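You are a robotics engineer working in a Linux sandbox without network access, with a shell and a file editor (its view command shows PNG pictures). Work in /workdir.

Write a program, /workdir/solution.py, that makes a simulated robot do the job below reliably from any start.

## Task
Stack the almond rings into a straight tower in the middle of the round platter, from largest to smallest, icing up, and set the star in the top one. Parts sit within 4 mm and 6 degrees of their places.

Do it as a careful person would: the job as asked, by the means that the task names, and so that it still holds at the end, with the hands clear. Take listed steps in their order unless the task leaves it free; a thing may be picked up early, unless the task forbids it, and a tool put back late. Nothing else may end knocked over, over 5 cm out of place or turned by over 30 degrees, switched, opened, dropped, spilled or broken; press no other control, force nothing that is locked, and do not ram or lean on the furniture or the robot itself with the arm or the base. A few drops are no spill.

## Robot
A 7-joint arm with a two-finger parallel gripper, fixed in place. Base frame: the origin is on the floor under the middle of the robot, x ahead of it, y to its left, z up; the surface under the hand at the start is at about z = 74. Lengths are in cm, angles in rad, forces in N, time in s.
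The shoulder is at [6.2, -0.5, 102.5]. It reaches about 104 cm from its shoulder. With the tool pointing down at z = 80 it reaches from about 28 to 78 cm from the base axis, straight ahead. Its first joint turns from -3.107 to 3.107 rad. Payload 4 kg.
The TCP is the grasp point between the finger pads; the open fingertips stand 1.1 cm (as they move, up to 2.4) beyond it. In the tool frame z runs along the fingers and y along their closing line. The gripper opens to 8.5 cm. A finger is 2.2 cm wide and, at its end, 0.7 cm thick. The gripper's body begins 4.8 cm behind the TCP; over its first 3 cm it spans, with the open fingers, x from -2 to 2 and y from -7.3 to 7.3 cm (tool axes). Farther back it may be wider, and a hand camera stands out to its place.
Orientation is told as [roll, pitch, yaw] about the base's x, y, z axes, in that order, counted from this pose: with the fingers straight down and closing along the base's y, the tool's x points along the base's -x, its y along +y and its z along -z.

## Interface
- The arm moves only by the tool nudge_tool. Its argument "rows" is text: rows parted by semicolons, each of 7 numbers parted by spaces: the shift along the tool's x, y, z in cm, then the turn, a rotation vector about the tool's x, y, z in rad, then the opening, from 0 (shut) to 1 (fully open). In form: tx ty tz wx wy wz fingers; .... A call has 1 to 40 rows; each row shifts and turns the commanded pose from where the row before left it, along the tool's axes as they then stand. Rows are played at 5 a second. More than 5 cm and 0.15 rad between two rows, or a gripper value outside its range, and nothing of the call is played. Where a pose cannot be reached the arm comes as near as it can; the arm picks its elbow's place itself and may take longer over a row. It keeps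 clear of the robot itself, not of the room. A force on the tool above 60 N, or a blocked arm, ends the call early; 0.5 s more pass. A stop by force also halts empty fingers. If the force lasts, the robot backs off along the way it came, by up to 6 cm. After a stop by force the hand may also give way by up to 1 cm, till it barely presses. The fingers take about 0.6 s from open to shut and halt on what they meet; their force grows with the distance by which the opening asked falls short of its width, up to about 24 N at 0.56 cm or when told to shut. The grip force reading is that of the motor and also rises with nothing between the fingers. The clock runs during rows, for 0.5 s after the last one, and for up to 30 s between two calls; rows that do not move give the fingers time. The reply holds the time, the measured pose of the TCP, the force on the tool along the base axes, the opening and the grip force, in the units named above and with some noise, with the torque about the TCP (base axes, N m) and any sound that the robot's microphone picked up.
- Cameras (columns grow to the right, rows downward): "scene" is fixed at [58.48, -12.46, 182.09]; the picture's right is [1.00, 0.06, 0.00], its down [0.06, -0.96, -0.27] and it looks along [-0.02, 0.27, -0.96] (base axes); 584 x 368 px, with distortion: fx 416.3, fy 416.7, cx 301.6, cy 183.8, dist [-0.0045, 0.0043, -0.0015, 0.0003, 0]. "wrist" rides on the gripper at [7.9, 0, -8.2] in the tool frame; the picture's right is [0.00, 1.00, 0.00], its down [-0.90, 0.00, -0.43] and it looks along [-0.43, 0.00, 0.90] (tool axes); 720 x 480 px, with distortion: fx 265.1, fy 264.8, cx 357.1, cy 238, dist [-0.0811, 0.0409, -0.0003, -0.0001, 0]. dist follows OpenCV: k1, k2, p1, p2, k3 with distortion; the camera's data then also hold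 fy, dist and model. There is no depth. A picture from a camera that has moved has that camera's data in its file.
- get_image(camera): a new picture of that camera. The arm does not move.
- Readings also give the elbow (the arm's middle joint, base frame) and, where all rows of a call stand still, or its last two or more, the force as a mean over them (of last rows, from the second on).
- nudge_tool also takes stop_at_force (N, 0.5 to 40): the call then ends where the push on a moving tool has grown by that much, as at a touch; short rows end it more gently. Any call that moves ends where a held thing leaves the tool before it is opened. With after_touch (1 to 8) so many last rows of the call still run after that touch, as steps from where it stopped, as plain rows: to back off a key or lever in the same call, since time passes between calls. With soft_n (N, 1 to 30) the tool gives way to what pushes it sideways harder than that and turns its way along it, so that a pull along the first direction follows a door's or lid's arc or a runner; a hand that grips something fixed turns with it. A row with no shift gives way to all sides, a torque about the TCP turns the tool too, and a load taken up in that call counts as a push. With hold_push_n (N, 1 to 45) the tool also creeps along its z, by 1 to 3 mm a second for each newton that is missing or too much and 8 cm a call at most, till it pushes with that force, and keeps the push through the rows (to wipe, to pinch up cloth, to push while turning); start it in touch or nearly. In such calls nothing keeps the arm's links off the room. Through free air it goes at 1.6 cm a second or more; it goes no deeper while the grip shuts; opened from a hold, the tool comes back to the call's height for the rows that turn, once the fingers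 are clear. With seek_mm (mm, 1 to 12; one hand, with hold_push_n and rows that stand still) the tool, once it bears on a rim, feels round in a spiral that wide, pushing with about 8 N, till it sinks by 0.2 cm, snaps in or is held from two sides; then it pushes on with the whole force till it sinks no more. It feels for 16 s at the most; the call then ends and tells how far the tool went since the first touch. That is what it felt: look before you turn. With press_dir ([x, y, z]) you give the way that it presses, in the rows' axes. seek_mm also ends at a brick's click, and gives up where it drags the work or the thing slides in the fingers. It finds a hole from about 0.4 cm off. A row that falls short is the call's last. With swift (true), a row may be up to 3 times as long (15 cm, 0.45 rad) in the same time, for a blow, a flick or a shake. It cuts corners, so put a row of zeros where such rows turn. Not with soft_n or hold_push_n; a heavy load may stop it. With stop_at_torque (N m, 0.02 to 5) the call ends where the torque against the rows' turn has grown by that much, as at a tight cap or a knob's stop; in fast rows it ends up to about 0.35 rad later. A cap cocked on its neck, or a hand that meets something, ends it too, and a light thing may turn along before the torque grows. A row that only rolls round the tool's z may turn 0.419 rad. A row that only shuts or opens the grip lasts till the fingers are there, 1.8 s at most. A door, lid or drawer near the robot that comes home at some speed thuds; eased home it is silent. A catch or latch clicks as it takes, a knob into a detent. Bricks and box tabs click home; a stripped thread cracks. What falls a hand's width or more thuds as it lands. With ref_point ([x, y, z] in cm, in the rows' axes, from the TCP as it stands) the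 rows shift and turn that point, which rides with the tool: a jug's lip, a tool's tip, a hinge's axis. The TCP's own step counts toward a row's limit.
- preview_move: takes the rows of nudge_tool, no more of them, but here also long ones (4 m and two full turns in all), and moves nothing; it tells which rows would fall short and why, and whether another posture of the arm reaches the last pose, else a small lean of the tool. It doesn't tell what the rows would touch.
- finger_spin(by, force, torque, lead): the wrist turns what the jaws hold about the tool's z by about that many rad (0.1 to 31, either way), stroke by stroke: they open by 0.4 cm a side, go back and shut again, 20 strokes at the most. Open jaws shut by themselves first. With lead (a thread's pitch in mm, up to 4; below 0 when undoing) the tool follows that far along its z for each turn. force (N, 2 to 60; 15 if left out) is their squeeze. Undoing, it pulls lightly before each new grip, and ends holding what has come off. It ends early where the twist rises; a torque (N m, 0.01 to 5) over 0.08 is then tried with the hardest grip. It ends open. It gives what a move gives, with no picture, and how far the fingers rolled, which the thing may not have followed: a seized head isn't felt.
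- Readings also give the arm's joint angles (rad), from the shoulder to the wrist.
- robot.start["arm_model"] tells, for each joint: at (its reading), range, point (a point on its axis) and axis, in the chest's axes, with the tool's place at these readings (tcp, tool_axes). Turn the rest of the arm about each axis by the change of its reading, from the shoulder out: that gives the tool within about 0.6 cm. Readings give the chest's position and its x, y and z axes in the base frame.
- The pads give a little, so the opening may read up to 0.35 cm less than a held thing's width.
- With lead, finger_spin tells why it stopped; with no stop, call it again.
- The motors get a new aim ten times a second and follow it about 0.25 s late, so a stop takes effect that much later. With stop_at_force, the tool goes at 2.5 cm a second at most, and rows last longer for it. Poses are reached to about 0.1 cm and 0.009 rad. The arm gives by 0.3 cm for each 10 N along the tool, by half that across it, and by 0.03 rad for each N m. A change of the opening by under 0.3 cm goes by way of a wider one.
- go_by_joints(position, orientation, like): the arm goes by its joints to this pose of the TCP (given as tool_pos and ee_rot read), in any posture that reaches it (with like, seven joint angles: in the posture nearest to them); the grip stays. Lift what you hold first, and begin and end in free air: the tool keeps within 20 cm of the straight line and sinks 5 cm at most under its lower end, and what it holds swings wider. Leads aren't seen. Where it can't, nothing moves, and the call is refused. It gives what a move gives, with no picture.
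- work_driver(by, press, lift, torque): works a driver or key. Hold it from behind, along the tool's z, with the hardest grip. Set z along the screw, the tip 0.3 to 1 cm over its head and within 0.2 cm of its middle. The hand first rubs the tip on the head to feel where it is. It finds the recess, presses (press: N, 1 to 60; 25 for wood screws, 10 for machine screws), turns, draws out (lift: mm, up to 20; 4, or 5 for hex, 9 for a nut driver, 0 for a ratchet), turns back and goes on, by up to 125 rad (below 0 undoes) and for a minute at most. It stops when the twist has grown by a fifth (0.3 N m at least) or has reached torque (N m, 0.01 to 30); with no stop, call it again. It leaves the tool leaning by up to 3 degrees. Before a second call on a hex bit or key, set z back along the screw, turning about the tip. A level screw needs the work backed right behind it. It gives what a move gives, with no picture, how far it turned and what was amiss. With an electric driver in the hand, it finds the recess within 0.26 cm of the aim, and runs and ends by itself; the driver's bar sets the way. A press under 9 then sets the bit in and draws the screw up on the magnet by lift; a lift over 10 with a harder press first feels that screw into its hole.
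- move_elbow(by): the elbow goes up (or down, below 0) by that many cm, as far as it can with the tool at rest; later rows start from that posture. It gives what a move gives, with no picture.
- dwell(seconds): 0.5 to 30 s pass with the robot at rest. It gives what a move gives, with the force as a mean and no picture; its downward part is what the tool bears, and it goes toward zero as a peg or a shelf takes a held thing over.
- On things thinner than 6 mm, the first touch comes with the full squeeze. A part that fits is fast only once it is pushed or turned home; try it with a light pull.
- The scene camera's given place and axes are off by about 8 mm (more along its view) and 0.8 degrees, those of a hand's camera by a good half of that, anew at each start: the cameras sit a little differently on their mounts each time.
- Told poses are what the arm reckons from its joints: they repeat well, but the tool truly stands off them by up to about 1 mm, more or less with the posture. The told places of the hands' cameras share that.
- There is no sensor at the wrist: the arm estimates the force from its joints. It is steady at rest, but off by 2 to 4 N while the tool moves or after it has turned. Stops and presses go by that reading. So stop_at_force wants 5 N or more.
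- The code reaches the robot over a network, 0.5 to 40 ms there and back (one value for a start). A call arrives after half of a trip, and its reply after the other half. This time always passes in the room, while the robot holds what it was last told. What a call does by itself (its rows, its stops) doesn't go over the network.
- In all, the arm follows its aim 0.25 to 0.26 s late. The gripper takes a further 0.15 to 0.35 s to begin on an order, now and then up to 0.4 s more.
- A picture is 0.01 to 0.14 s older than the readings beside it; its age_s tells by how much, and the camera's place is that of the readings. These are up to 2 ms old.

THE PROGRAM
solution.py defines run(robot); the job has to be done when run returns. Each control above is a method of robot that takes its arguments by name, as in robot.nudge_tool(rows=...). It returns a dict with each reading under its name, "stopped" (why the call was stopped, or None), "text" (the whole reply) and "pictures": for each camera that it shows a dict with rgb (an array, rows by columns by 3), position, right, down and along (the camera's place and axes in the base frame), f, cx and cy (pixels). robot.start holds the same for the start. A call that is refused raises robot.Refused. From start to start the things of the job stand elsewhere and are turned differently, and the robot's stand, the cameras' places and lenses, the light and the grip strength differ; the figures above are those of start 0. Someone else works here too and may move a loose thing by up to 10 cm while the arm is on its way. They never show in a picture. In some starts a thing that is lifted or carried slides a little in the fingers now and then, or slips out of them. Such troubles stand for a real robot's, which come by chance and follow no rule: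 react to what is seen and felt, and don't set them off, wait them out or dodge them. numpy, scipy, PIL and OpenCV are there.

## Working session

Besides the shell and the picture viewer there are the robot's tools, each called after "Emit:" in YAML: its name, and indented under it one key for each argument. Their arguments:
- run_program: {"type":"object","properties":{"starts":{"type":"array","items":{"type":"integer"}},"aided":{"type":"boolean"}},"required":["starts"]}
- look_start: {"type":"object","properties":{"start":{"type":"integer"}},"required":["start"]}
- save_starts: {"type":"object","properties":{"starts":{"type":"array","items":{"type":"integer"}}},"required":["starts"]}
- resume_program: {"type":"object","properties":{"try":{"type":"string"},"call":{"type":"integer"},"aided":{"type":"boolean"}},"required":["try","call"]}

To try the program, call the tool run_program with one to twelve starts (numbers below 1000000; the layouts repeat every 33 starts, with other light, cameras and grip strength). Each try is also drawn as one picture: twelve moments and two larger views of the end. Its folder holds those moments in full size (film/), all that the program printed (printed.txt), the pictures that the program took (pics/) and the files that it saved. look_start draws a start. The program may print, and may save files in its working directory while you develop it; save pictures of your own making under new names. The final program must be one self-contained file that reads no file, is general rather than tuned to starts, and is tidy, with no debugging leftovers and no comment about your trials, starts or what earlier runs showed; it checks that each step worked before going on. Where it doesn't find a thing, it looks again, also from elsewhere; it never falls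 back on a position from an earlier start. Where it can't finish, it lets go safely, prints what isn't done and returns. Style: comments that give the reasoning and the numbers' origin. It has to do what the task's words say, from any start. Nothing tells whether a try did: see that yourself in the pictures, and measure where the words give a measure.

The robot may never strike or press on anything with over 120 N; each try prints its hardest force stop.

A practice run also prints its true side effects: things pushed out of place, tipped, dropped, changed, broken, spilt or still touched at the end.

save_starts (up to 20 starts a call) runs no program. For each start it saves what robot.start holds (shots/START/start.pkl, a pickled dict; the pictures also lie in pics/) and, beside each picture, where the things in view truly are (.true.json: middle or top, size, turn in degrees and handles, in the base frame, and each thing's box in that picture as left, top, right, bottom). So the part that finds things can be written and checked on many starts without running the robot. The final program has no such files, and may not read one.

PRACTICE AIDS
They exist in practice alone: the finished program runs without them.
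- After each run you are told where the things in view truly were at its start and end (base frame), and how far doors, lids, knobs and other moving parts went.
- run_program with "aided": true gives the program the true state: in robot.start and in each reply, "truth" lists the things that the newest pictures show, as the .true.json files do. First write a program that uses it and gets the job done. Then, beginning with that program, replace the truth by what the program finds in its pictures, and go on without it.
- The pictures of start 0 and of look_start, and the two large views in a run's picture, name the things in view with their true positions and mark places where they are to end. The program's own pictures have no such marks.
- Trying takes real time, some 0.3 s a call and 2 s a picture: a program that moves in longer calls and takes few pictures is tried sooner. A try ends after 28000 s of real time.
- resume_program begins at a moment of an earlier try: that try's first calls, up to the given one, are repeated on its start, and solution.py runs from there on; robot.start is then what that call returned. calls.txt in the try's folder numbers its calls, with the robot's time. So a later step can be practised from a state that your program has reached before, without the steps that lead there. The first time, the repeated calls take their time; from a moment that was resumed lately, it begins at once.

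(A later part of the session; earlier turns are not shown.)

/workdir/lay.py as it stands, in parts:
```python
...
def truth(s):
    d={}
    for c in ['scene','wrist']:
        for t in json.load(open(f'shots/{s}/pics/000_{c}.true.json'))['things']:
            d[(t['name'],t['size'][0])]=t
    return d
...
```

View /workdir/pics/a.png

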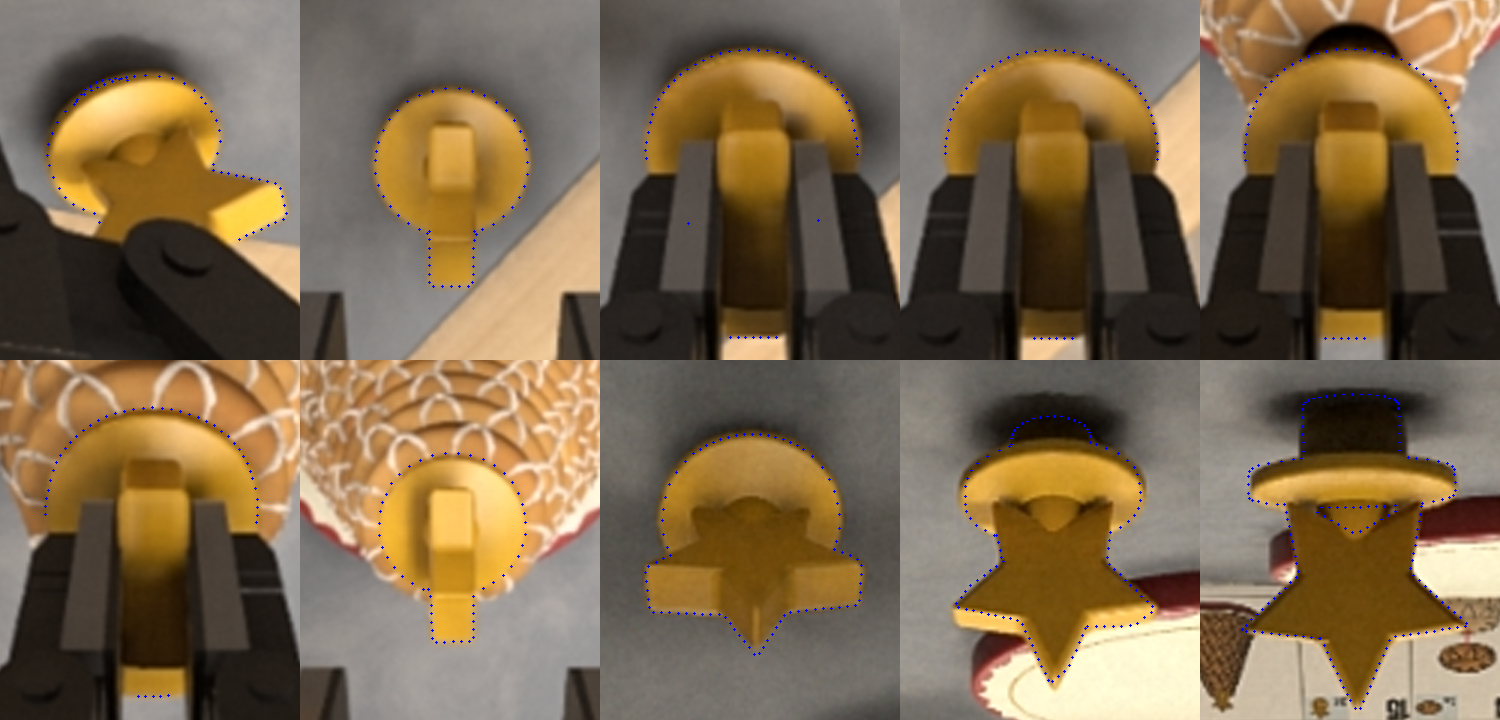

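```bash
cd /workdir; cat > dev/p1_vision.py <<'E'
"""Stack the almond rings on the platter, largest first, and set the star in the top one.

Everything is measured with the hand camera, which is first calibrated on the platter. A ring is
found by its orange band, then identified and measured by fitting its icing zigzag: that works on
any background, also in the hand and on the tower, and shows that the icing is up. Each part is
measured just before it is gripped, again in the hand over its place, and once more after letting
go. Lengths are in cm, angles in rad, in the robot's base frame.
"""
import copy
from collections import namedtuple

import cv2
import numpy as np
from scipy.optimize import least_squares
from scipy.spatial.transform import Rotation, Slerp

UP = np.array([0.0, 0.0, 1.0])

# ---- The parts, as measured on them ----

TABLE_Z = 74.0              # from the robot's description; only a first guess, the platter is touched
BOARD_THICK = 1.0
PLATTER_RADIUS, PLATTER_THICK = 9.0, 1.2
# A ring is named by its outer diameter. Its frame is in its middle, with z on the iced side.
RINGS = [round(14.6 - 0.8 * i, 1) for i in range(13)]
RING_WALL, RING_THICK = 1.5, 1.2
# The icing makes this many waves round each ring. Half a wave runs through these five corners,
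# given outward and upward from the middle of the wall.
ICING_WAVES = dict(zip(RINGS, [24, 22, 21, 20, 18, 17, 16, 14, 13, 12, 10, 9, 8]))
ICING_OUT = np.array([-0.40, -0.22, 0.54, 0.80, 0.81])
ICING_UP = np.array([0.61, 0.645, 0.605, 0.24, 0.0])
# The star is a flat plate on a round collar with a peg below. Its frame is under the collar, the
# face that comes to rest on the top ring, with x along the plate and z toward the top point.
STAR = "star"
PEG_RADIUS, PEG_LENGTH = 0.92, 1.2
COLLAR_RADIUS, COLLAR_THICK = 1.84, 0.45
PLATE_MIDDLE, PLATE_OUTER, PLATE_INNER, PLATE_THICK = 2.13, 2.05, 0.98, 0.96
STAR_TOP = PLATE_MIDDLE + PLATE_OUTER


# ---- Geometry ----

def turn(vector):
    return Rotation.from_rotvec(vector).as_matrix()


def turn_between(first, second):
    """The rotation vector, in base axes, that takes the axes `first` to `second`."""
    return Rotation.from_matrix(second @ first.T).as_rotvec()


def unit(v):
    return v / np.maximum(np.linalg.norm(v, axis=-1, keepdims=True), 1e-9)


def wrap(angle):
    return (angle + np.pi) % (2 * np.pi) - np.pi


def way(angle):
    """Level unit vector(s) with this bearing."""
    return np.stack([np.cos(angle), np.sin(angle), np.zeros_like(angle)], -1)


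def circle(count):
    return way(np.linspace(0, 2 * np.pi, count, endpoint=False))


def level_distance(a, b):
    return np.linalg.norm((a - b)[..., :2], axis=-1)


class Pose:
    """A place p and axes R (as columns)."""

    def __init__(self, p=(0, 0, 0), R=None):
        self.p = np.array(p, float)
        self.R = np.eye(3) if R is None else R

    def __mul__(self, other):
        return Pose(self.place(other.p), self.R @ other.R)

    def inverse(self):
        return Pose(-self.R.T @ self.p, self.R.T)

    def place(self, points):
        return points @ self.R.T + self.p

    def moved(self, shift, rotation=(0, 0, 0)):
        return Pose(self.p + shift, turn(rotation) @ self.R)

    def tilt(self):
        return np.arccos(np.clip(self.R[2, 2], -1, 1))

    def righting(self):
        """The shortest turn that makes its z point up."""
        return unit(np.cross(self.R[:, 2], UP)) * self.tilt()


def body_balls(part):
    """Balls (centres in the part's frame, radius) that cover a part."""
    if part == STAR:
        return np.outer([0.5, PLATE_MIDDLE], UP), PLATE_OUTER
    return circle(48) * (part - RING_WALL) / 2, RING_WALL / 2


# ---- Pictures ----

def blur(image, sigma):
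    return cv2.GaussianBlur(image, (0, 0), sigma)


def disc(size):
    return cv2.getStructuringElement(cv2.MORPH_ELLIPSE, (size, size))


def sample(image, uv):
    """Bilinear values at any array of pixel places; 0 outside the picture."""
    flat = np.clip(uv.reshape(-1, 2), -9, 9000).astype(np.float32)
    # remap wants a map that is shaped like a picture.
    padded = np.vstack([flat, np.zeros((256 - len(flat) % 256, 2), np.float32)]).reshape(-1, 256, 2)
    return cv2.remap(image, padded, None, cv2.INTER_LINEAR).ravel()[:len(flat)].reshape(uv.shape[:-1])


class View:
    """A picture with its camera. Colours are kept as ratios, which change little with the light."""

    def __init__(self, picture, mount, on_hand=True):
        self.lens = picture
        axes = np.array([picture["right"], picture["down"], picture["along"]], float).T
        self.told = Pose(picture["position"], Rotation.from_matrix(axes).as_matrix())
        self.camera = self.told * mount
        self.rgb = red, green, blue = cv2.split(blur(picture["rgb"].astype(np.float32), 0.6))
        self.orange = (red - blue) / (red + blue + 20)      # rings 0.5, wood 0.25, board 0
        self.redness = (red - green) / (red + green + 20)   # platter's rim 0.5, rings 0.17
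        self.gold = (green - blue) / (red + blue + 20)      # star 0.45, rings 0.27, wood 0.15
        # Icing is a light line, at most 4 pixels wide, on dough that has little blue in it.
        self.icing = blur(cv2.morphologyEx(blue, cv2.MORPH_TOPHAT, disc(9)), 0.7) / (blur(red, 2) + 30)
        self.soft_icing = blur(np.minimum(self.icing, 0.25), 1.3)
        self.clear = np.ones_like(red)
        if on_hand:
            # The gripper is the black patch that hangs on the picture's lower edge.
            bright = np.maximum(red, blue)
            dark = (bright < 0.4 * np.median(bright[:len(bright) // 2])) & (self.orange < 0.22)
            labels = cv2.connectedComponents(cv2.morphologyEx(dark.astype(np.uint8), cv2.MORPH_OPEN, disc(3)))[1]
            self.clear -= cv2.dilate(np.isin(labels, labels[-1][labels[-1] > 0]).astype(np.float32), disc(11))

    def project(self, points):
        local = (points - self.camera.p) @ self.camera.R
        depth = np.maximum(local[..., 2], 1e-3)
        x, y = local[..., 0] / depth, local[..., 1] / depth
        k1, k2, p1, p2, k3 = self.lens.get("dist", np.zeros(5))
        r2 = x * x + y * y
        # Far outside the picture the lens polynomial means nothing and could fold back into it.
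        capped = np.minimum(r2, 4.0)
        gain = 1 + capped * (k1 + capped * (k2 + capped * k3))
        u = x * gain + 2 * p1 * x * y + p2 * (r2 + 2 * x * x)
        v = y * gain + 2 * p2 * x * y + p1 * (r2 + 2 * y * y)
        f = self.lens["f"]
        return np.stack([f * u + self.lens["cx"], self.lens.get("fy", f) * v + self.lens["cy"]], -1)

    def sees(self, points):
        return sample(self.clear, self.project(points)) > 0.99

    def across(self, points, tangents):
        """Pixels of points on a curve, and the directions square to the curve there."""
        uv = self.project(points)
        return uv, unit(self.project(points + 0.01 * tangents) - uv)[:, ::-1] * [1, -1]

    def pixels_per_cm(self, point):
        return self.lens["f"] / max((point - self.camera.p) @ self.camera.R[:, 2], 1.0)

    def at_height(self, point, z):
        """The point at height z that lies on the same line of sight."""
        sight = point - self.camera.p
        return point + sight * (z - point[2]) / sight[2]

    def plan(self, z, half, step):
        """A level grid at height z round the place looked at, and its pixels: a view from above."""
        middle = self.at_height(self.camera.p + self.camera.R[:, 2], z)
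        ticks = np.arange(-half, half + step / 2, step)
        x, y = np.meshgrid(middle[0] + ticks, middle[1] + ticks)
        grid = np.stack([x, y, np.full_like(x, z)], -1)
        return grid, self.project(grid)

    def without(self, part, pose):
        """This view with the pixels struck out that a known part covers."""
        other = copy.copy(self)
        other.clear = self.clear.copy()
        centres, radius = body_balls(part)
        for centre in pose.place(centres):
            u, v = np.clip(self.project(centre), -9000, 9000)
            # 1.3: the wide lens stretches things that lie off its axis.
            cv2.circle(other.clear, (int(u), int(v)), int(1.3 * radius * self.pixels_per_cm(centre)), 0, -1)
        return other


def band_mean(image, shown, inner, outer, step):
    """For each cell of a plan: the mean over a round band about it, and the share of it in sight."""
    ticks = np.arange(-int(outer / step) - 1, int(outer / step) + 2) * step
    radius = np.hypot(*np.meshgrid(ticks, ticks))
    band = np.clip(np.minimum(radius - inner, outer - radius) / step + 0.5, 0, 1).astype(np.float32)
    band /= band.sum()
    total, share = (cv2.filter2D(a, -1, band, borderType=cv2.BORDER_CONSTANT) for a in (image * shown, shown))
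    return total / np.maximum(share, 0.05), share


def best_cells(score, grid, least, count, apart):
    """Up to `count` (score, point) at the peaks of a plan's score."""
    score, found = score.copy(), []
    while len(found) < count and score.max() > least:
        cell = np.unravel_index(score.argmax(), score.shape)
        found.append((score[cell], grid[cell]))
        score[level_distance(grid, grid[cell]) < apart] = -1
    return found


# ---- Fitting a model to a picture ----

# match: share of the model's line in sight that the picture bears out. seen: share in sight.
Fit = namedtuple("Fit", "pose match seen")
NO_FIT = Fit(None, 0.0, 0.0)
# How firmly a fit keeps to its start (squared pixels per squared cm or rad): x, y, z, two tilts, yaw.
FREE = np.array([2, 2, 2, 50, 50, 50.0])
UPRIGHT = np.array([2, 2, 2, 1e4, 1e4, 50])
RESTING = np.array([2, 2, 1e4, 1e5, 1e5, 50])


def peaks(profiles, offsets):
    """Place and height of each row's peak, to a fraction of a step; height 0 if it is at an end."""
    best = profiles.argmax(1)
    i = np.clip(best, 1, len(offsets) - 2)
    a, b, c = (profiles[np.arange(len(i)), i + k] for k in (-1, 0, 1))
    fraction = np.clip(0.5 * (a - c) / np.minimum(a - 2 * b + c, -1e-9), -1, 1)
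    return offsets[i] + fraction * (offsets[1] - offsets[0]), np.where(best == i, b, 0)


def fall_across(image, uv, normal, offsets, half):
    """How much the image drops outward over 2 * half pixels, at offsets along each normal."""
    line = uv[:, None] + offsets[:, None] * normal[:, None]
    return sample(image, line - half * normal[:, None]) - sample(image, line + half * normal[:, None])


def adjust(view, pose, points, target, normal, found, span, stiffness):
    """Gauss-Newton steps that bring model points onto the lines found; stray ones count little."""
    start = pose
    for _ in range(4):
        world = pose.place(points)
        uv = view.project(world)
        error = np.sum((target - uv) * normal, 1)
        slope = 1e3 * np.stack([np.sum((view.project(world + 1e-3 * e) - uv) * normal, 1) for e in np.eye(3)], 1)
        jacobian = np.hstack([slope, np.cross(world - pose.p, slope)])
        weighted = jacobian.T * (found / (1 + (3 * error / span) ** 2))
        gone = np.r_[pose.p - start.p, turn_between(start.R, pose.R)]
        step = np.linalg.solve(weighted @ jacobian + np.diag(stiffness), weighted @ error - stiffness * gone)
        pose = pose.moved(step[:3], step[3:])
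    return pose, error


def shift_grid(spread):
    """Level shifts, 2 mm apart: from within 1 mm a fit finds its way."""
    ticks = np.arange(-spread, spread + 0.01, 0.2)
    return np.array([[x, y, 0] for x in ticks for y in ticks])


def best_fit(ranked, fit, tries):
    """Refine the best-scored (score, pose) pairs until one is beyond doubt."""
    best = NO_FIT
    for _, pose in sorted(ranked, key=lambda pair: -pair[0])[:tries]:
        best = max(best, fit(pose), key=lambda result: result.match)
        if best.match > 0.88:
            break
    return best


# ---- Rings ----

def icing_line(size):
    """Points along a ring's icing, with the line's direction and the dough's normal at each."""
    k = np.arange(8 * ICING_WAVES[size] + 1)
    corner = np.abs((k + 4) % 8 - 4)
    outward = way(k * 2 * np.pi / k[-1])
    offset = outward * ICING_OUT[corner, None] + UP * ICING_UP[corner, None]
    line = outward * (size - RING_WALL) / 2 + offset

    def two_per_stroke(a):
        return np.concatenate([0.75 * a[:-1] + 0.25 * a[1:], 0.25 * a[:-1] + 0.75 * a[1:]])

    return two_per_stroke(line), np.tile(unit(np.diff(line, axis=0)), (2, 1)), unit(two_per_stroke(offset))


ICING = {size: icing_line(size) for size in RINGS}
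FEWEST_POINTS = 25      # about two waves of icing, or a third of the star's outline


def icing_in_sight(view, size, pose):
    points, tangents, normals = ICING[size]
    world = pose.place(points)
    facing = np.sum(unit(view.camera.p - world) * (normals @ pose.R.T), 1) > 0.3
    shown = facing & view.sees(world)
    return points[shown], tangents[shown], shown.sum() / max(facing.sum(), 1)


def fit_ring(view, size, pose, stiffness=FREE):
    scale = view.pixels_per_cm(pose.p)
    # The strokes lie 6 mm or more apart, so a stroke is sought within 3 mm at the most.
    for reach in (0.3, 0.25, 0.25, 0.18, 0.12, 0.12):
        points, tangents, seen = icing_in_sight(view, size, pose)
        if len(points) < FEWEST_POINTS:
            return NO_FIT
        span = max(reach * scale, 1.6)
        offsets = np.linspace(-span, span, 17)
        uv, normal = view.across(pose.place(points), tangents @ pose.R.T)
        shift, height = peaks(sample(view.icing, uv[:, None] + offsets[:, None] * normal[:, None]), offsets)
        found = height > max(0.035, 0.35 * np.percentile(height, 75))
        pose, error = adjust(view, pose, points, uv + shift[:, None] * normal, normal, found, span, stiffness)
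    return Fit(pose, np.mean(found & (np.abs(error) < max(0.6, 0.03 * scale))), seen)


def match_ring(view, size, guesses, spread, tries=5):
    """The best fit within `spread` of any guessed pose, however the ring is turned about its axis."""
    shifts = shift_grid(spread)
    spins = [Pose(R=turn(UP * k * 2 * np.pi / 8 / ICING_WAVES[size])) for k in range(8)]
    ranked = []
    for guess in guesses:
        points = icing_in_sight(view, size, guess)[0]
        if len(points) < FEWEST_POINTS:
            continue
        points = points[np.linspace(0, len(points) - 1, min(len(points), 90)).astype(int)]
        world = np.array([(guess * spin).place(points) for spin in spins])
        scores = sample(view.soft_icing, view.project(world[:, None] + shifts[:, None])).mean(2)
        for _ in range(2):
            i, j = np.unravel_index(scores.argmax(), scores.shape)
            ranked.append((scores[i, j], (guess * spins[i]).moved(shifts[j])))
            scores[:, np.linalg.norm(shifts - shifts[j], axis=1) < 0.3] = -1
    return best_fit(ranked, lambda pose: fit_ring(view, size, pose), tries)


def ring_candidates(view, sizes, z):
    """(score, size, middle) of the bands that are more orange than both their sides, best first."""
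    step = 0.25
    grid, uv = view.plan(z, 42, step)
    orange, shown = sample(view.orange, uv), sample(view.clear, uv)
    found = []
    for size in sizes:
        radius = (size - RING_WALL) / 2
        wall, share = band_mean(orange, shown, radius - 0.5, radius + 0.5, step)
        inside = band_mean(orange, shown, radius - 1.75, radius - 1.2, step)[0]
        outside = band_mean(orange, shown, radius + 1.2, radius + 1.75, step)[0]
        score = (wall - (inside + outside) / 2) * np.clip(share / 0.6, 0, 1)
        found += [(value, size, point) for value, point in best_cells(score, grid, 0.1, 4, 2.0)]
    return sorted(found, key=lambda item: -item[0])


def askew(view, point, heights, tilts):
    """Guessed poses for a ring that shows at `point` but may lie higher, lower or aslant."""
    turns = [np.zeros(3)] + [axis * tilt for tilt in tilts for axis in circle(8)]
    return [Pose(view.at_height(point, z), turn(vector)) for z in heights for vector in turns]


def convincing(fit):
    """The right ring matches 0.75 to 1; another size or a chance pattern stays near 0.5."""
    return fit.match > 0.72 and fit.seen > 0.35


def find_rings(view, sizes, z):
    """{size: pose} for those of these rings that lie in the view, flat or nearly, about height z."""
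    found = {}
    for _, size, point in ring_candidates(view, sizes, z):
        taken = any(abs(size - other) < 2.5 and level_distance(point, pose.p) < 1.5 for other, pose in found.items())
        if size in found or taken:
            continue
        fit = match_ring(view, size, [Pose(point)], 0.4, 2)
        if not convincing(fit):
            # Hanging over the board's edge, or lying beside the board.
            fit = match_ring(view, size, askew(view, point, [z - BOARD_THICK, z - 0.2], [0.14]), 0.4, 3)
        if convincing(fit):
            found[size] = fit.pose
    return found


# ---- The platter ----

RIM = circle(180)


def platter_outline(eye, top):
    """The platter's outline from this eye: the upper edge on the far side, the foot on the near."""
    # Its edges are rounded by 1.6 mm, and its lowest 2 mm are lost in its own shadow.
    rounding, height = 0.16, PLATTER_THICK - 0.2
    middle = top - UP * height / 2 + RIM * (PLATTER_RADIUS - 0.03 - rounding)
    sight = eye - middle
    normal = unit(RIM * sight[:, 2:] - UP * np.sum(sight * RIM, 1)[:, None])
    return middle + UP * np.clip(20 * normal[:, 2:], -1, 1) * (height / 2 - rounding) + normal * rounding


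def platter_edges(view, top, reach):
    """Where the red rim ends, within `reach` of the outline: pixels, outward directions, found."""
    points = platter_outline(view.camera.p, top)
    uv, normal = view.across(points, np.cross(UP, RIM))
    normal *= np.sign(np.sum((uv - view.project(top)) * normal, 1))[:, None]
    span = max(reach * view.pixels_per_cm(top), 2.0)
    offsets = np.arange(-span, span, 0.25)
    line = uv[:, None] + offsets[:, None] * normal[:, None]
    # The edge is placed by a colour difference: a ratio would push it toward the darker side.
    fall = fall_across(view.rgb[0] - view.rgb[1], uv, normal, offsets, 0.75)
    inside, outside = (sample(view.redness, line + k * normal[:, None]) for k in (-1.5, 3))
    board_beyond = sample(view.orange, line + 3 * normal[:, None]) < 0.3
    shift, height = peaks(fall * ((inside > 0.25) & (outside < 0.5 * inside) & board_beyond), offsets)
    return uv + shift[:, None] * normal, normal, (height > 4) & view.sees(points)


def rim_misfit(view, top, edges):
    pixels, normal, found = edges
    return np.sum((view.project(platter_outline(view.camera.p, top)) - pixels) * normal, 1)[found]


def fit_platter(view, top, reaches=(0.6, 0.2), free=2):
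    """The middle of the platter's top (free=3: its height too), or None under a fifth of the rim."""
    for reach in reaches:
        edges = platter_edges(view, top, reach)
        if edges[2].mean() < 0.2:
            return None
        result = least_squares(lambda x, t=top, e=edges: rim_misfit(view, t + x @ np.eye(3)[:free], e),
                               np.zeros(free), loss="cauchy", f_scale=1 + 3 * reach)
        top = top + result.x @ np.eye(3)[:free]
    return top if np.sum(np.abs(result.fun) < 1.0) > 0.2 * len(RIM) else None


def spot_platter(view, z):
    """(score, rough middle) of the best red circle of the platter's size; the score is 0.1 or more on it."""
    step = 0.4
    grid, uv = view.plan(z, 70, step)
    shown = sample(view.clear, uv)
    # Red, but neither orange nor brown: in those the green lies well above the blue.
    red = np.clip(sample(view.redness - 1.5 * np.maximum(view.gold, 0), uv), 0, 0.4)
    rim, share = band_mean(red, shown, PLATTER_RADIUS - 0.7, PLATTER_RADIUS + 0.4, step)
    inside = band_mean(red, shown, PLATTER_RADIUS - 3, PLATTER_RADIUS - 1.5, step)[0]
    outside = band_mean(red, shown, PLATTER_RADIUS + 1.5, PLATTER_RADIUS + 3, step)[0]
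    return best_cells((rim - inside - outside) * np.clip(share / 0.7, 0, 1), grid, -np.inf, 1, 1)[0]


def calibrate(views, top):
    """The camera's offset from its told pose and the platter's middle, from views at several turns.

    The height of the platter's top is given. Also returns the worst view's median misfit (pixels).
    """
    def apply(x):
        mount = Pose(x[:3], turn(x[3:6]))
        for view in views:
            view.camera = view.told * mount
        return mount, top + np.r_[x[6:], 0]

    def misfits(x, edges):
        middle = apply(x)[1]
        return [rim_misfit(view, middle, found) for view, found in zip(views, edges)]

    # The told pose is good to some 5 mm and half a degree.
    doubt = np.array([0.5, 0.5, 0.5, 0.008, 0.008, 0.008])
    x = np.zeros(8)
    for reach in (1.5, 0.6, 0.2):
        middle = apply(x)[1]
        edges = [platter_edges(view, middle, reach) for view in views]
        x = least_squares(lambda y, e=edges: np.concatenate(misfits(y, e) + [y[:6] / doubt]), x,
                          loss="soft_l1", x_scale=np.r_[doubt, 1, 1]).x
    worst = max(np.median(np.abs(m)) if len(m) > len(RIM) / 4 else np.inf for m in misfits(x, edges))
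    return (*apply(x), worst)


def board_bearing(view, z, rough):
    """The bearing square to the board's long edges, which are the longest straight lines about."""
    grid, uv = view.plan(z, 35, 0.2)
    rise = np.gradient(blur(sample(view.orange, uv), 1.5))
    shown = cv2.erode(sample(view.clear, uv), disc(15)) > 0.99
    strong = shown & (np.hypot(*rise) > 0.015)
    points, slope = grid[strong], np.arctan2(rise[0], rise[1])[strong]

    def longest_line(bearing):
        along = points[np.abs(np.sin(slope - bearing)) < 0.2] @ way(bearing)
        return np.bincount(((along - along.min()) / 0.5).astype(int)).max() if len(along) else 0

    return max(rough + np.arange(-0.75, 0.75, 0.01), key=longest_line)


# ---- The star ----

def star_pieces():
    """Corners of the star's convex pieces: peg, collar and five points."""
    def drum(radius, low, high):
        return np.vstack([circle(36) * radius + UP * z for z in (low, high)])

    def point(k):
        corners = [(0, 0), (PLATE_INNER, k - 0.5), (PLATE_OUTER, k), (PLATE_INNER, k + 0.5)]
        return np.array([[r * np.sin(0.4 * np.pi * a), side * PLATE_THICK / 2, PLATE_MIDDLE + r * np.cos(0.4 * np.pi * a)]
                         for r, a in corners for side in (-1, 1)])

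    return [drum(PEG_RADIUS, -PEG_LENGTH, 0), drum(COLLAR_RADIUS, 0, COLLAR_THICK)] + [point(k) for k in range(5)]


STAR_PIECES = star_pieces()


def star_outline(view, pose):
    """Points in sight on the star's outline (its own frame), their outward directions, their share."""
    points, normals, hulls = [], [], []
    for piece in STAR_PIECES:
        uv = view.project(pose.place(piece))
        order = cv2.convexHull(uv.astype(np.float32), returnPoints=False).ravel()
        sides = np.roll(uv[order], -1, 0) - uv[order]
        outward = unit(sides[:, ::-1] * [1, -1])
        hulls.append((outward, np.sum(outward * uv[order], 1)))
        for a, b, length, normal in zip(order, np.roll(order, -1), np.linalg.norm(sides, axis=1), outward):
            count = int(np.clip(length / 2.5, 1, 12))
            points += [piece[a] + (piece[b] - piece[a]) * (k + 0.5) / count for k in range(count)]
            normals += [normal] * count
    points, normals = np.array(points), np.array(normals)
    beyond = view.project(pose.place(points)) + 1.5 * normals
    outer = np.all([(beyond @ outward.T - limit).max(1) > 0 for outward, limit in hulls], 0)
    shown = outer & view.sees(pose.place(points))
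    return points[shown], normals[shown], shown.sum() / max(outer.sum(), 1)


def fit_star(view, pose, stiffness):
    scale = view.pixels_per_cm(pose.p)
    for reach in (0.4, 0.3, 0.2, 0.12):
        points, normal, seen = star_outline(view, pose)
        if len(points) < FEWEST_POINTS / 2:
            return NO_FIT
        span = max(reach * scale, 2.0)
        offsets = np.linspace(-span, span, 25)
        uv = view.project(pose.place(points))
        # The sharpest change of colour among those where the gold ends.
        contrast = np.sqrt(sum(fall_across(channel, uv, normal, offsets, 0.75) ** 2 for channel in view.rgb))
        shift, height = peaks(contrast * np.clip(fall_across(view.gold, uv, normal, offsets, 2) / 0.1, 0, 1), offsets)
        edge = uv + shift[:, None] * normal
        found = (height > 5) & (sample(view.gold, edge - 2 * normal) > 0.27)
        pose, error = adjust(view, pose, points, edge, normal, found, span, stiffness)
    return Fit(pose, np.mean(found & (np.abs(error) < max(0.8, 0.06 * scale))), seen)


def match_star(view, guesses, spread, stiffness, tries=3):
    shifts = shift_grid(spread)
    ranked = []
    for guess in guesses:
        points, normal, _ = star_outline(view, guess)
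        if len(points) >= FEWEST_POINTS / 2:
            uv = view.project(guess.place(points) + shifts[:, None])
            scores = (sample(view.gold, uv - 2.5 * normal) - sample(view.gold, uv + 2.5 * normal)).mean(1)
            ranked.append((scores.max(), guess.moved(shifts[scores.argmax()])))
    return best_fit(ranked, lambda pose: fit_star(view, pose, stiffness), tries)


def find_star(view, board_z):
    """The fit of the star where it stands on the board or on the table beside it."""
    step = 0.25
    grid, uv = view.plan(board_z + PEG_LENGTH + 0.5, 42, step)
    gold, shown = sample(view.gold, uv), sample(view.clear, uv)
    core, share = band_mean(gold, shown, -1, 1.4, step)
    score = (core - band_mean(gold, shown, 3.0, 4.5, step)[0] / 2) * (share > 0.7)
    best = NO_FIT
    for _, point in best_cells(score, grid, 0.25, 2, 4.0):
        guesses = [Pose(view.at_height(point, floor + PEG_LENGTH + 0.5) - UP * 0.5, turn(UP * yaw))
                   for floor in (board_z, board_z - BOARD_THICK) for yaw in np.arange(12) * np.pi / 12]
        best = max(best, match_star(view, guesses, 1.2, RESTING, 6), key=lambda fit: fit.match)
    return best
E
cat > dev/t6.py <<'E'
import sys,pickle,time,json; sys.path.insert(0,'dev'); sys.path.insert(0,'.')
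from p1_vision import *
from lay import truth
o=[]
for s in range(33):
    st=pickle.load(open(f'shots/{s}/start.pkl','rb')); T=truth(s); pl=np.array(T[('cake platter',18.)]['centre']); r=[]
    for c in ('scene','wrist'):
        sc,p=spot_platter(View(st['pictures'][c],Pose(),c=='wrist'),76.2); r+=['%.2f/%.1f'%(sc,level_distance(p,pl))]
    o.append(' '.join(r))
print(' | '.join(o))
MT=pickle.load(open('dev/mt.pkl','rb'))
for s in (1,27,32,8):
    L=pickle.load(open(f'runs/006_start{s}/log.pkl','rb')); m=Pose(MT[s][:3],turn(MT[s][3:])); bad=0;n=0;t0=time.time(); so=[]; miss=[]
    for e in L:
        if e['tag'] not in ('survey','pre'): continue
        T={t['size'][0]:t for t in e['truth']}; v=View(e['pic'],m)
        sizes=[d for d in RINGS if e['d'] is None or d<=e['d']]
        F=find_rings(v,sizes,75.6); n+=1
        for d,p in F.items():
            if d not in T or np.linalg.norm(p.p-T[d]['centre'])>.7: print('WRONG',e['tag'],e['d'],d,p.p.round(1),T.get(d,{}).get('centre'))
        if e['tag']=='survey': print(s,len(F),[d for d in RINGS if d not in F],'bearing',round(np.degrees(board_bearing(v,75.,np.arctan2(T[18.]['centre'][1],T[18.]['centre'][0]-6)))-90-T[18.]['yaw'],1))
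        elif e['d']>4 and e['d'] not in F: miss.append(e['d'])
        f=find_star(v,75.)
        if f.pose is not None: so.append('%.2f/%.1f'%(f.match,level_distance(f.pose.p,np.array(T[3.8]['centre'])) if 3.8 in T else 99))
    print('  missed',miss,'t',round((time.time()-t0)/n,2),' '.join(so))
E
python3 dev/t6.py
```

```text
0.08/3.1 0.10/0.5 | 0.06/1.2 0.14/0.2 | 0.08/2.3 0.10/1.1 | 0.04/1.0 0.11/1.4 | 0.05/0.9 0.09/0.5 | 0.08/1.7 0.11/0.4 | 0.05/0.4 0.14/0.1 | 0.03/1.6 0.08/1.5 | 0.08/0.7 0.11/1.0 | 0.07/1.7 0.11/0.4 | 0.12/1.3 0.08/0.2 | 0.05/0.7 0.11/0.6 | 0.08/1.4 0.09/0.6 | 0.10/1.1 0.10/0.7 | 0.07/0.7 0.12/0.8 | 0.08/0.2 0.17/2.2 | 0.08/1.2 0.13/0.3 | 0.03/2.5 0.09/0.1 | 0.11/2.9 0.07/0.4 | 0.07/1.8 0.11/0.7 | 0.09/3.3 0.14/0.6 | 0.07/1.1 0.11/1.5 | 0.08/2.2 0.10/0.8 | 0.04/0.8 0.10/0.3 | 0.08/0.0 0.17/0.6 | 0.10/1.1 0.13/1.0 | 0.05/1.8 0.08/0.8 | 0.09/1.3 0.11/1.0 | 0.06/1.1 0.08/0.5 | 0.05/0.4 0.13/0.3 | 0.06/2.5 0.13/0.7 | 0.05/1.7 0.11/0.2 | 0.07/0.2 0.10/0.9
WRONG survey None 10.6 [33.7 56.8 74. ] [22.5, 69.7, 75.6]
1 4 [14.6, 13.8, 13.0, 12.2, 11.4, 7.4, 6.6, 5.8, 5.0] bearing 0.4
WRONG survey None 8.2 [28.4 34.4 76.4] [28.2, 34.3, 75.6]
1 9 [11.4, 7.4, 6.6, 5.8] bearing 0.4
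1 4 [14.6, 13.0, 11.4, 10.6, 9.8, 9.0, 7.4, 5.8, 5.0] bearing -0.2
WRONG pre 14.6 8.2 [19.  47.1 75.4] [28.2, 34.3, 75.6]
WRONG pre 13.8 7.4 [28.1 34.8 75.5] [10.1, 58.0, 75.6]
WRONG pre 13.8 8.2 [19.  46.7 75.5] [28.2, 34.3, 75.6]
WRONG pre 12.2 8.2 [60.1 30.4 74.8] [28.2, 34.3, 75.6]
WRONG pre 12.2 9.0 [60.8 29.7 74.6] [19.3, 47.2, 75.6]
WRONG pre 11.4 7.4 [40.9 39.8 75.2] [10.1, 58.0, 75.6]
WRONG pre 11.4 9.0 [59.6 31.6 75.1] [19.3, 47.2, 75.6]
WRONG pre 9.8 5.0 [71.6 19.6 76.1] [33.1, 57.6, 75.6]
  missed [] t 1.9 0.53/0.2 0.50/0.1 0.69/0.1 0.77/0.1 0.85/0.1
WRONG survey None 6.6 [ 37.5 -35.4  76.1] [37.4, -36.0, 75.6]
27 8 [11.4, 10.6, 7.4, 5.8, 5.0] bearing 0.9
27 12 [11.4] bearing 0.3
27 5 [13.8, 13.0, 11.4, 9.8, 7.4, 6.6, 5.8, 5.0] bearing 0.9
WRONG pre 14.6 9.8 [55.  18.6 75.7] [54.4, -35.2, 75.6]
WRONG pre 13.8 13.0 [54.7  3.3 75.5] [53.7, -52.4, 75.6]
WRONG pre 10.6 9.8 [ 52.  -14.2  76.2] [54.4, -35.2, 75.6]
  missed [] t 1.72 0.72/0.2 0.68/0.1 0.62/33.6 0.57/0.6 0.23/15.6 0.35/0.1 0.88/0.1
WRONG survey None 13.0 [89.6  4.9 76.1] [90.2, 4.5, 75.6]
WRONG survey None 11.4 [29.  44.4 73.3] [78.0, -7.4, 75.6]
32 7 [14.6, 10.6, 7.4, 6.6, 5.8, 5.0] bearing 0.1
32 12 [5.0] bearing 0.1
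WRONG survey None 13.0 [66.7  5.4 75.6] [90.2, 4.5, 75.6]
32 6 [14.6, 13.8, 11.4, 9.8, 7.4, 6.6, 5.8] bearing -0.4
WRONG pre 14.6 9.8 [40.7 56.5 75.5] [80.0, 18.0, 75.6]
WRONG pre 13.8 10.6 [77.6 -6.7 75.6] [41.0, 56.9, 75.6]
WRONG pre 12.2 9.8 [41.2 56.3 75.6] [80.0, 18.0, 75.6]
WRONG pre 11.4 9.0 [79.6 18.  75. ] [39.5, 35.1, 75.6]
  missed [] t 1.89 0.74/0.0 0.70/0.1 0.85/0.0 0.53/2.5 0.45/0.1 0.64/0.1 0.73/0.1 0.89/0.5 0.91/0.0
WRONG survey None 11.4 [58.7 11.3 73.6] [42.0, -43.7, 75.6]
8 6 [14.6, 13.0, 12.2, 10.6, 7.4, 5.8, 5.0] bearing 0.2
8 13 [] bearing -0.4
WRONG survey None 13.0 [ 42.5 -26.5  75.4] [59.0, -43.3, 75.6]
8 4 [14.6, 13.8, 11.4, 10.6, 9.8, 7.4, 6.6, 5.8, 5.0] bearing 0.2
WRONG pre 14.6 6.6 [40.2 11.9 74.7] [42.5, -27.2, 75.6]
WRONG pre 13.8 10.6 [ 42.2 -42.9  75.8] [63.8, 26.5, 75.6]
WRONG pre 13.0 10.6 [ 41.8 -44.1  75.4] [63.8, 26.5, 75.6]
WRONG pre 11.4 10.6 [56.  -8.3 75.8] [63.8, 26.5, 75.6]
WRONG pre 9.8 5.0 [ 59.2 -42.4  75.9] [58.8, 11.9, 75.6]
  missed [6.6] t 1.97 0.56/0.1 0.68/0.1 0.68/0.3 0.52/1.0 0.31/18.2 0.71/0.1 0.66/0.2 0.59/0.7 0.32/0.4 0.81/0.1
```

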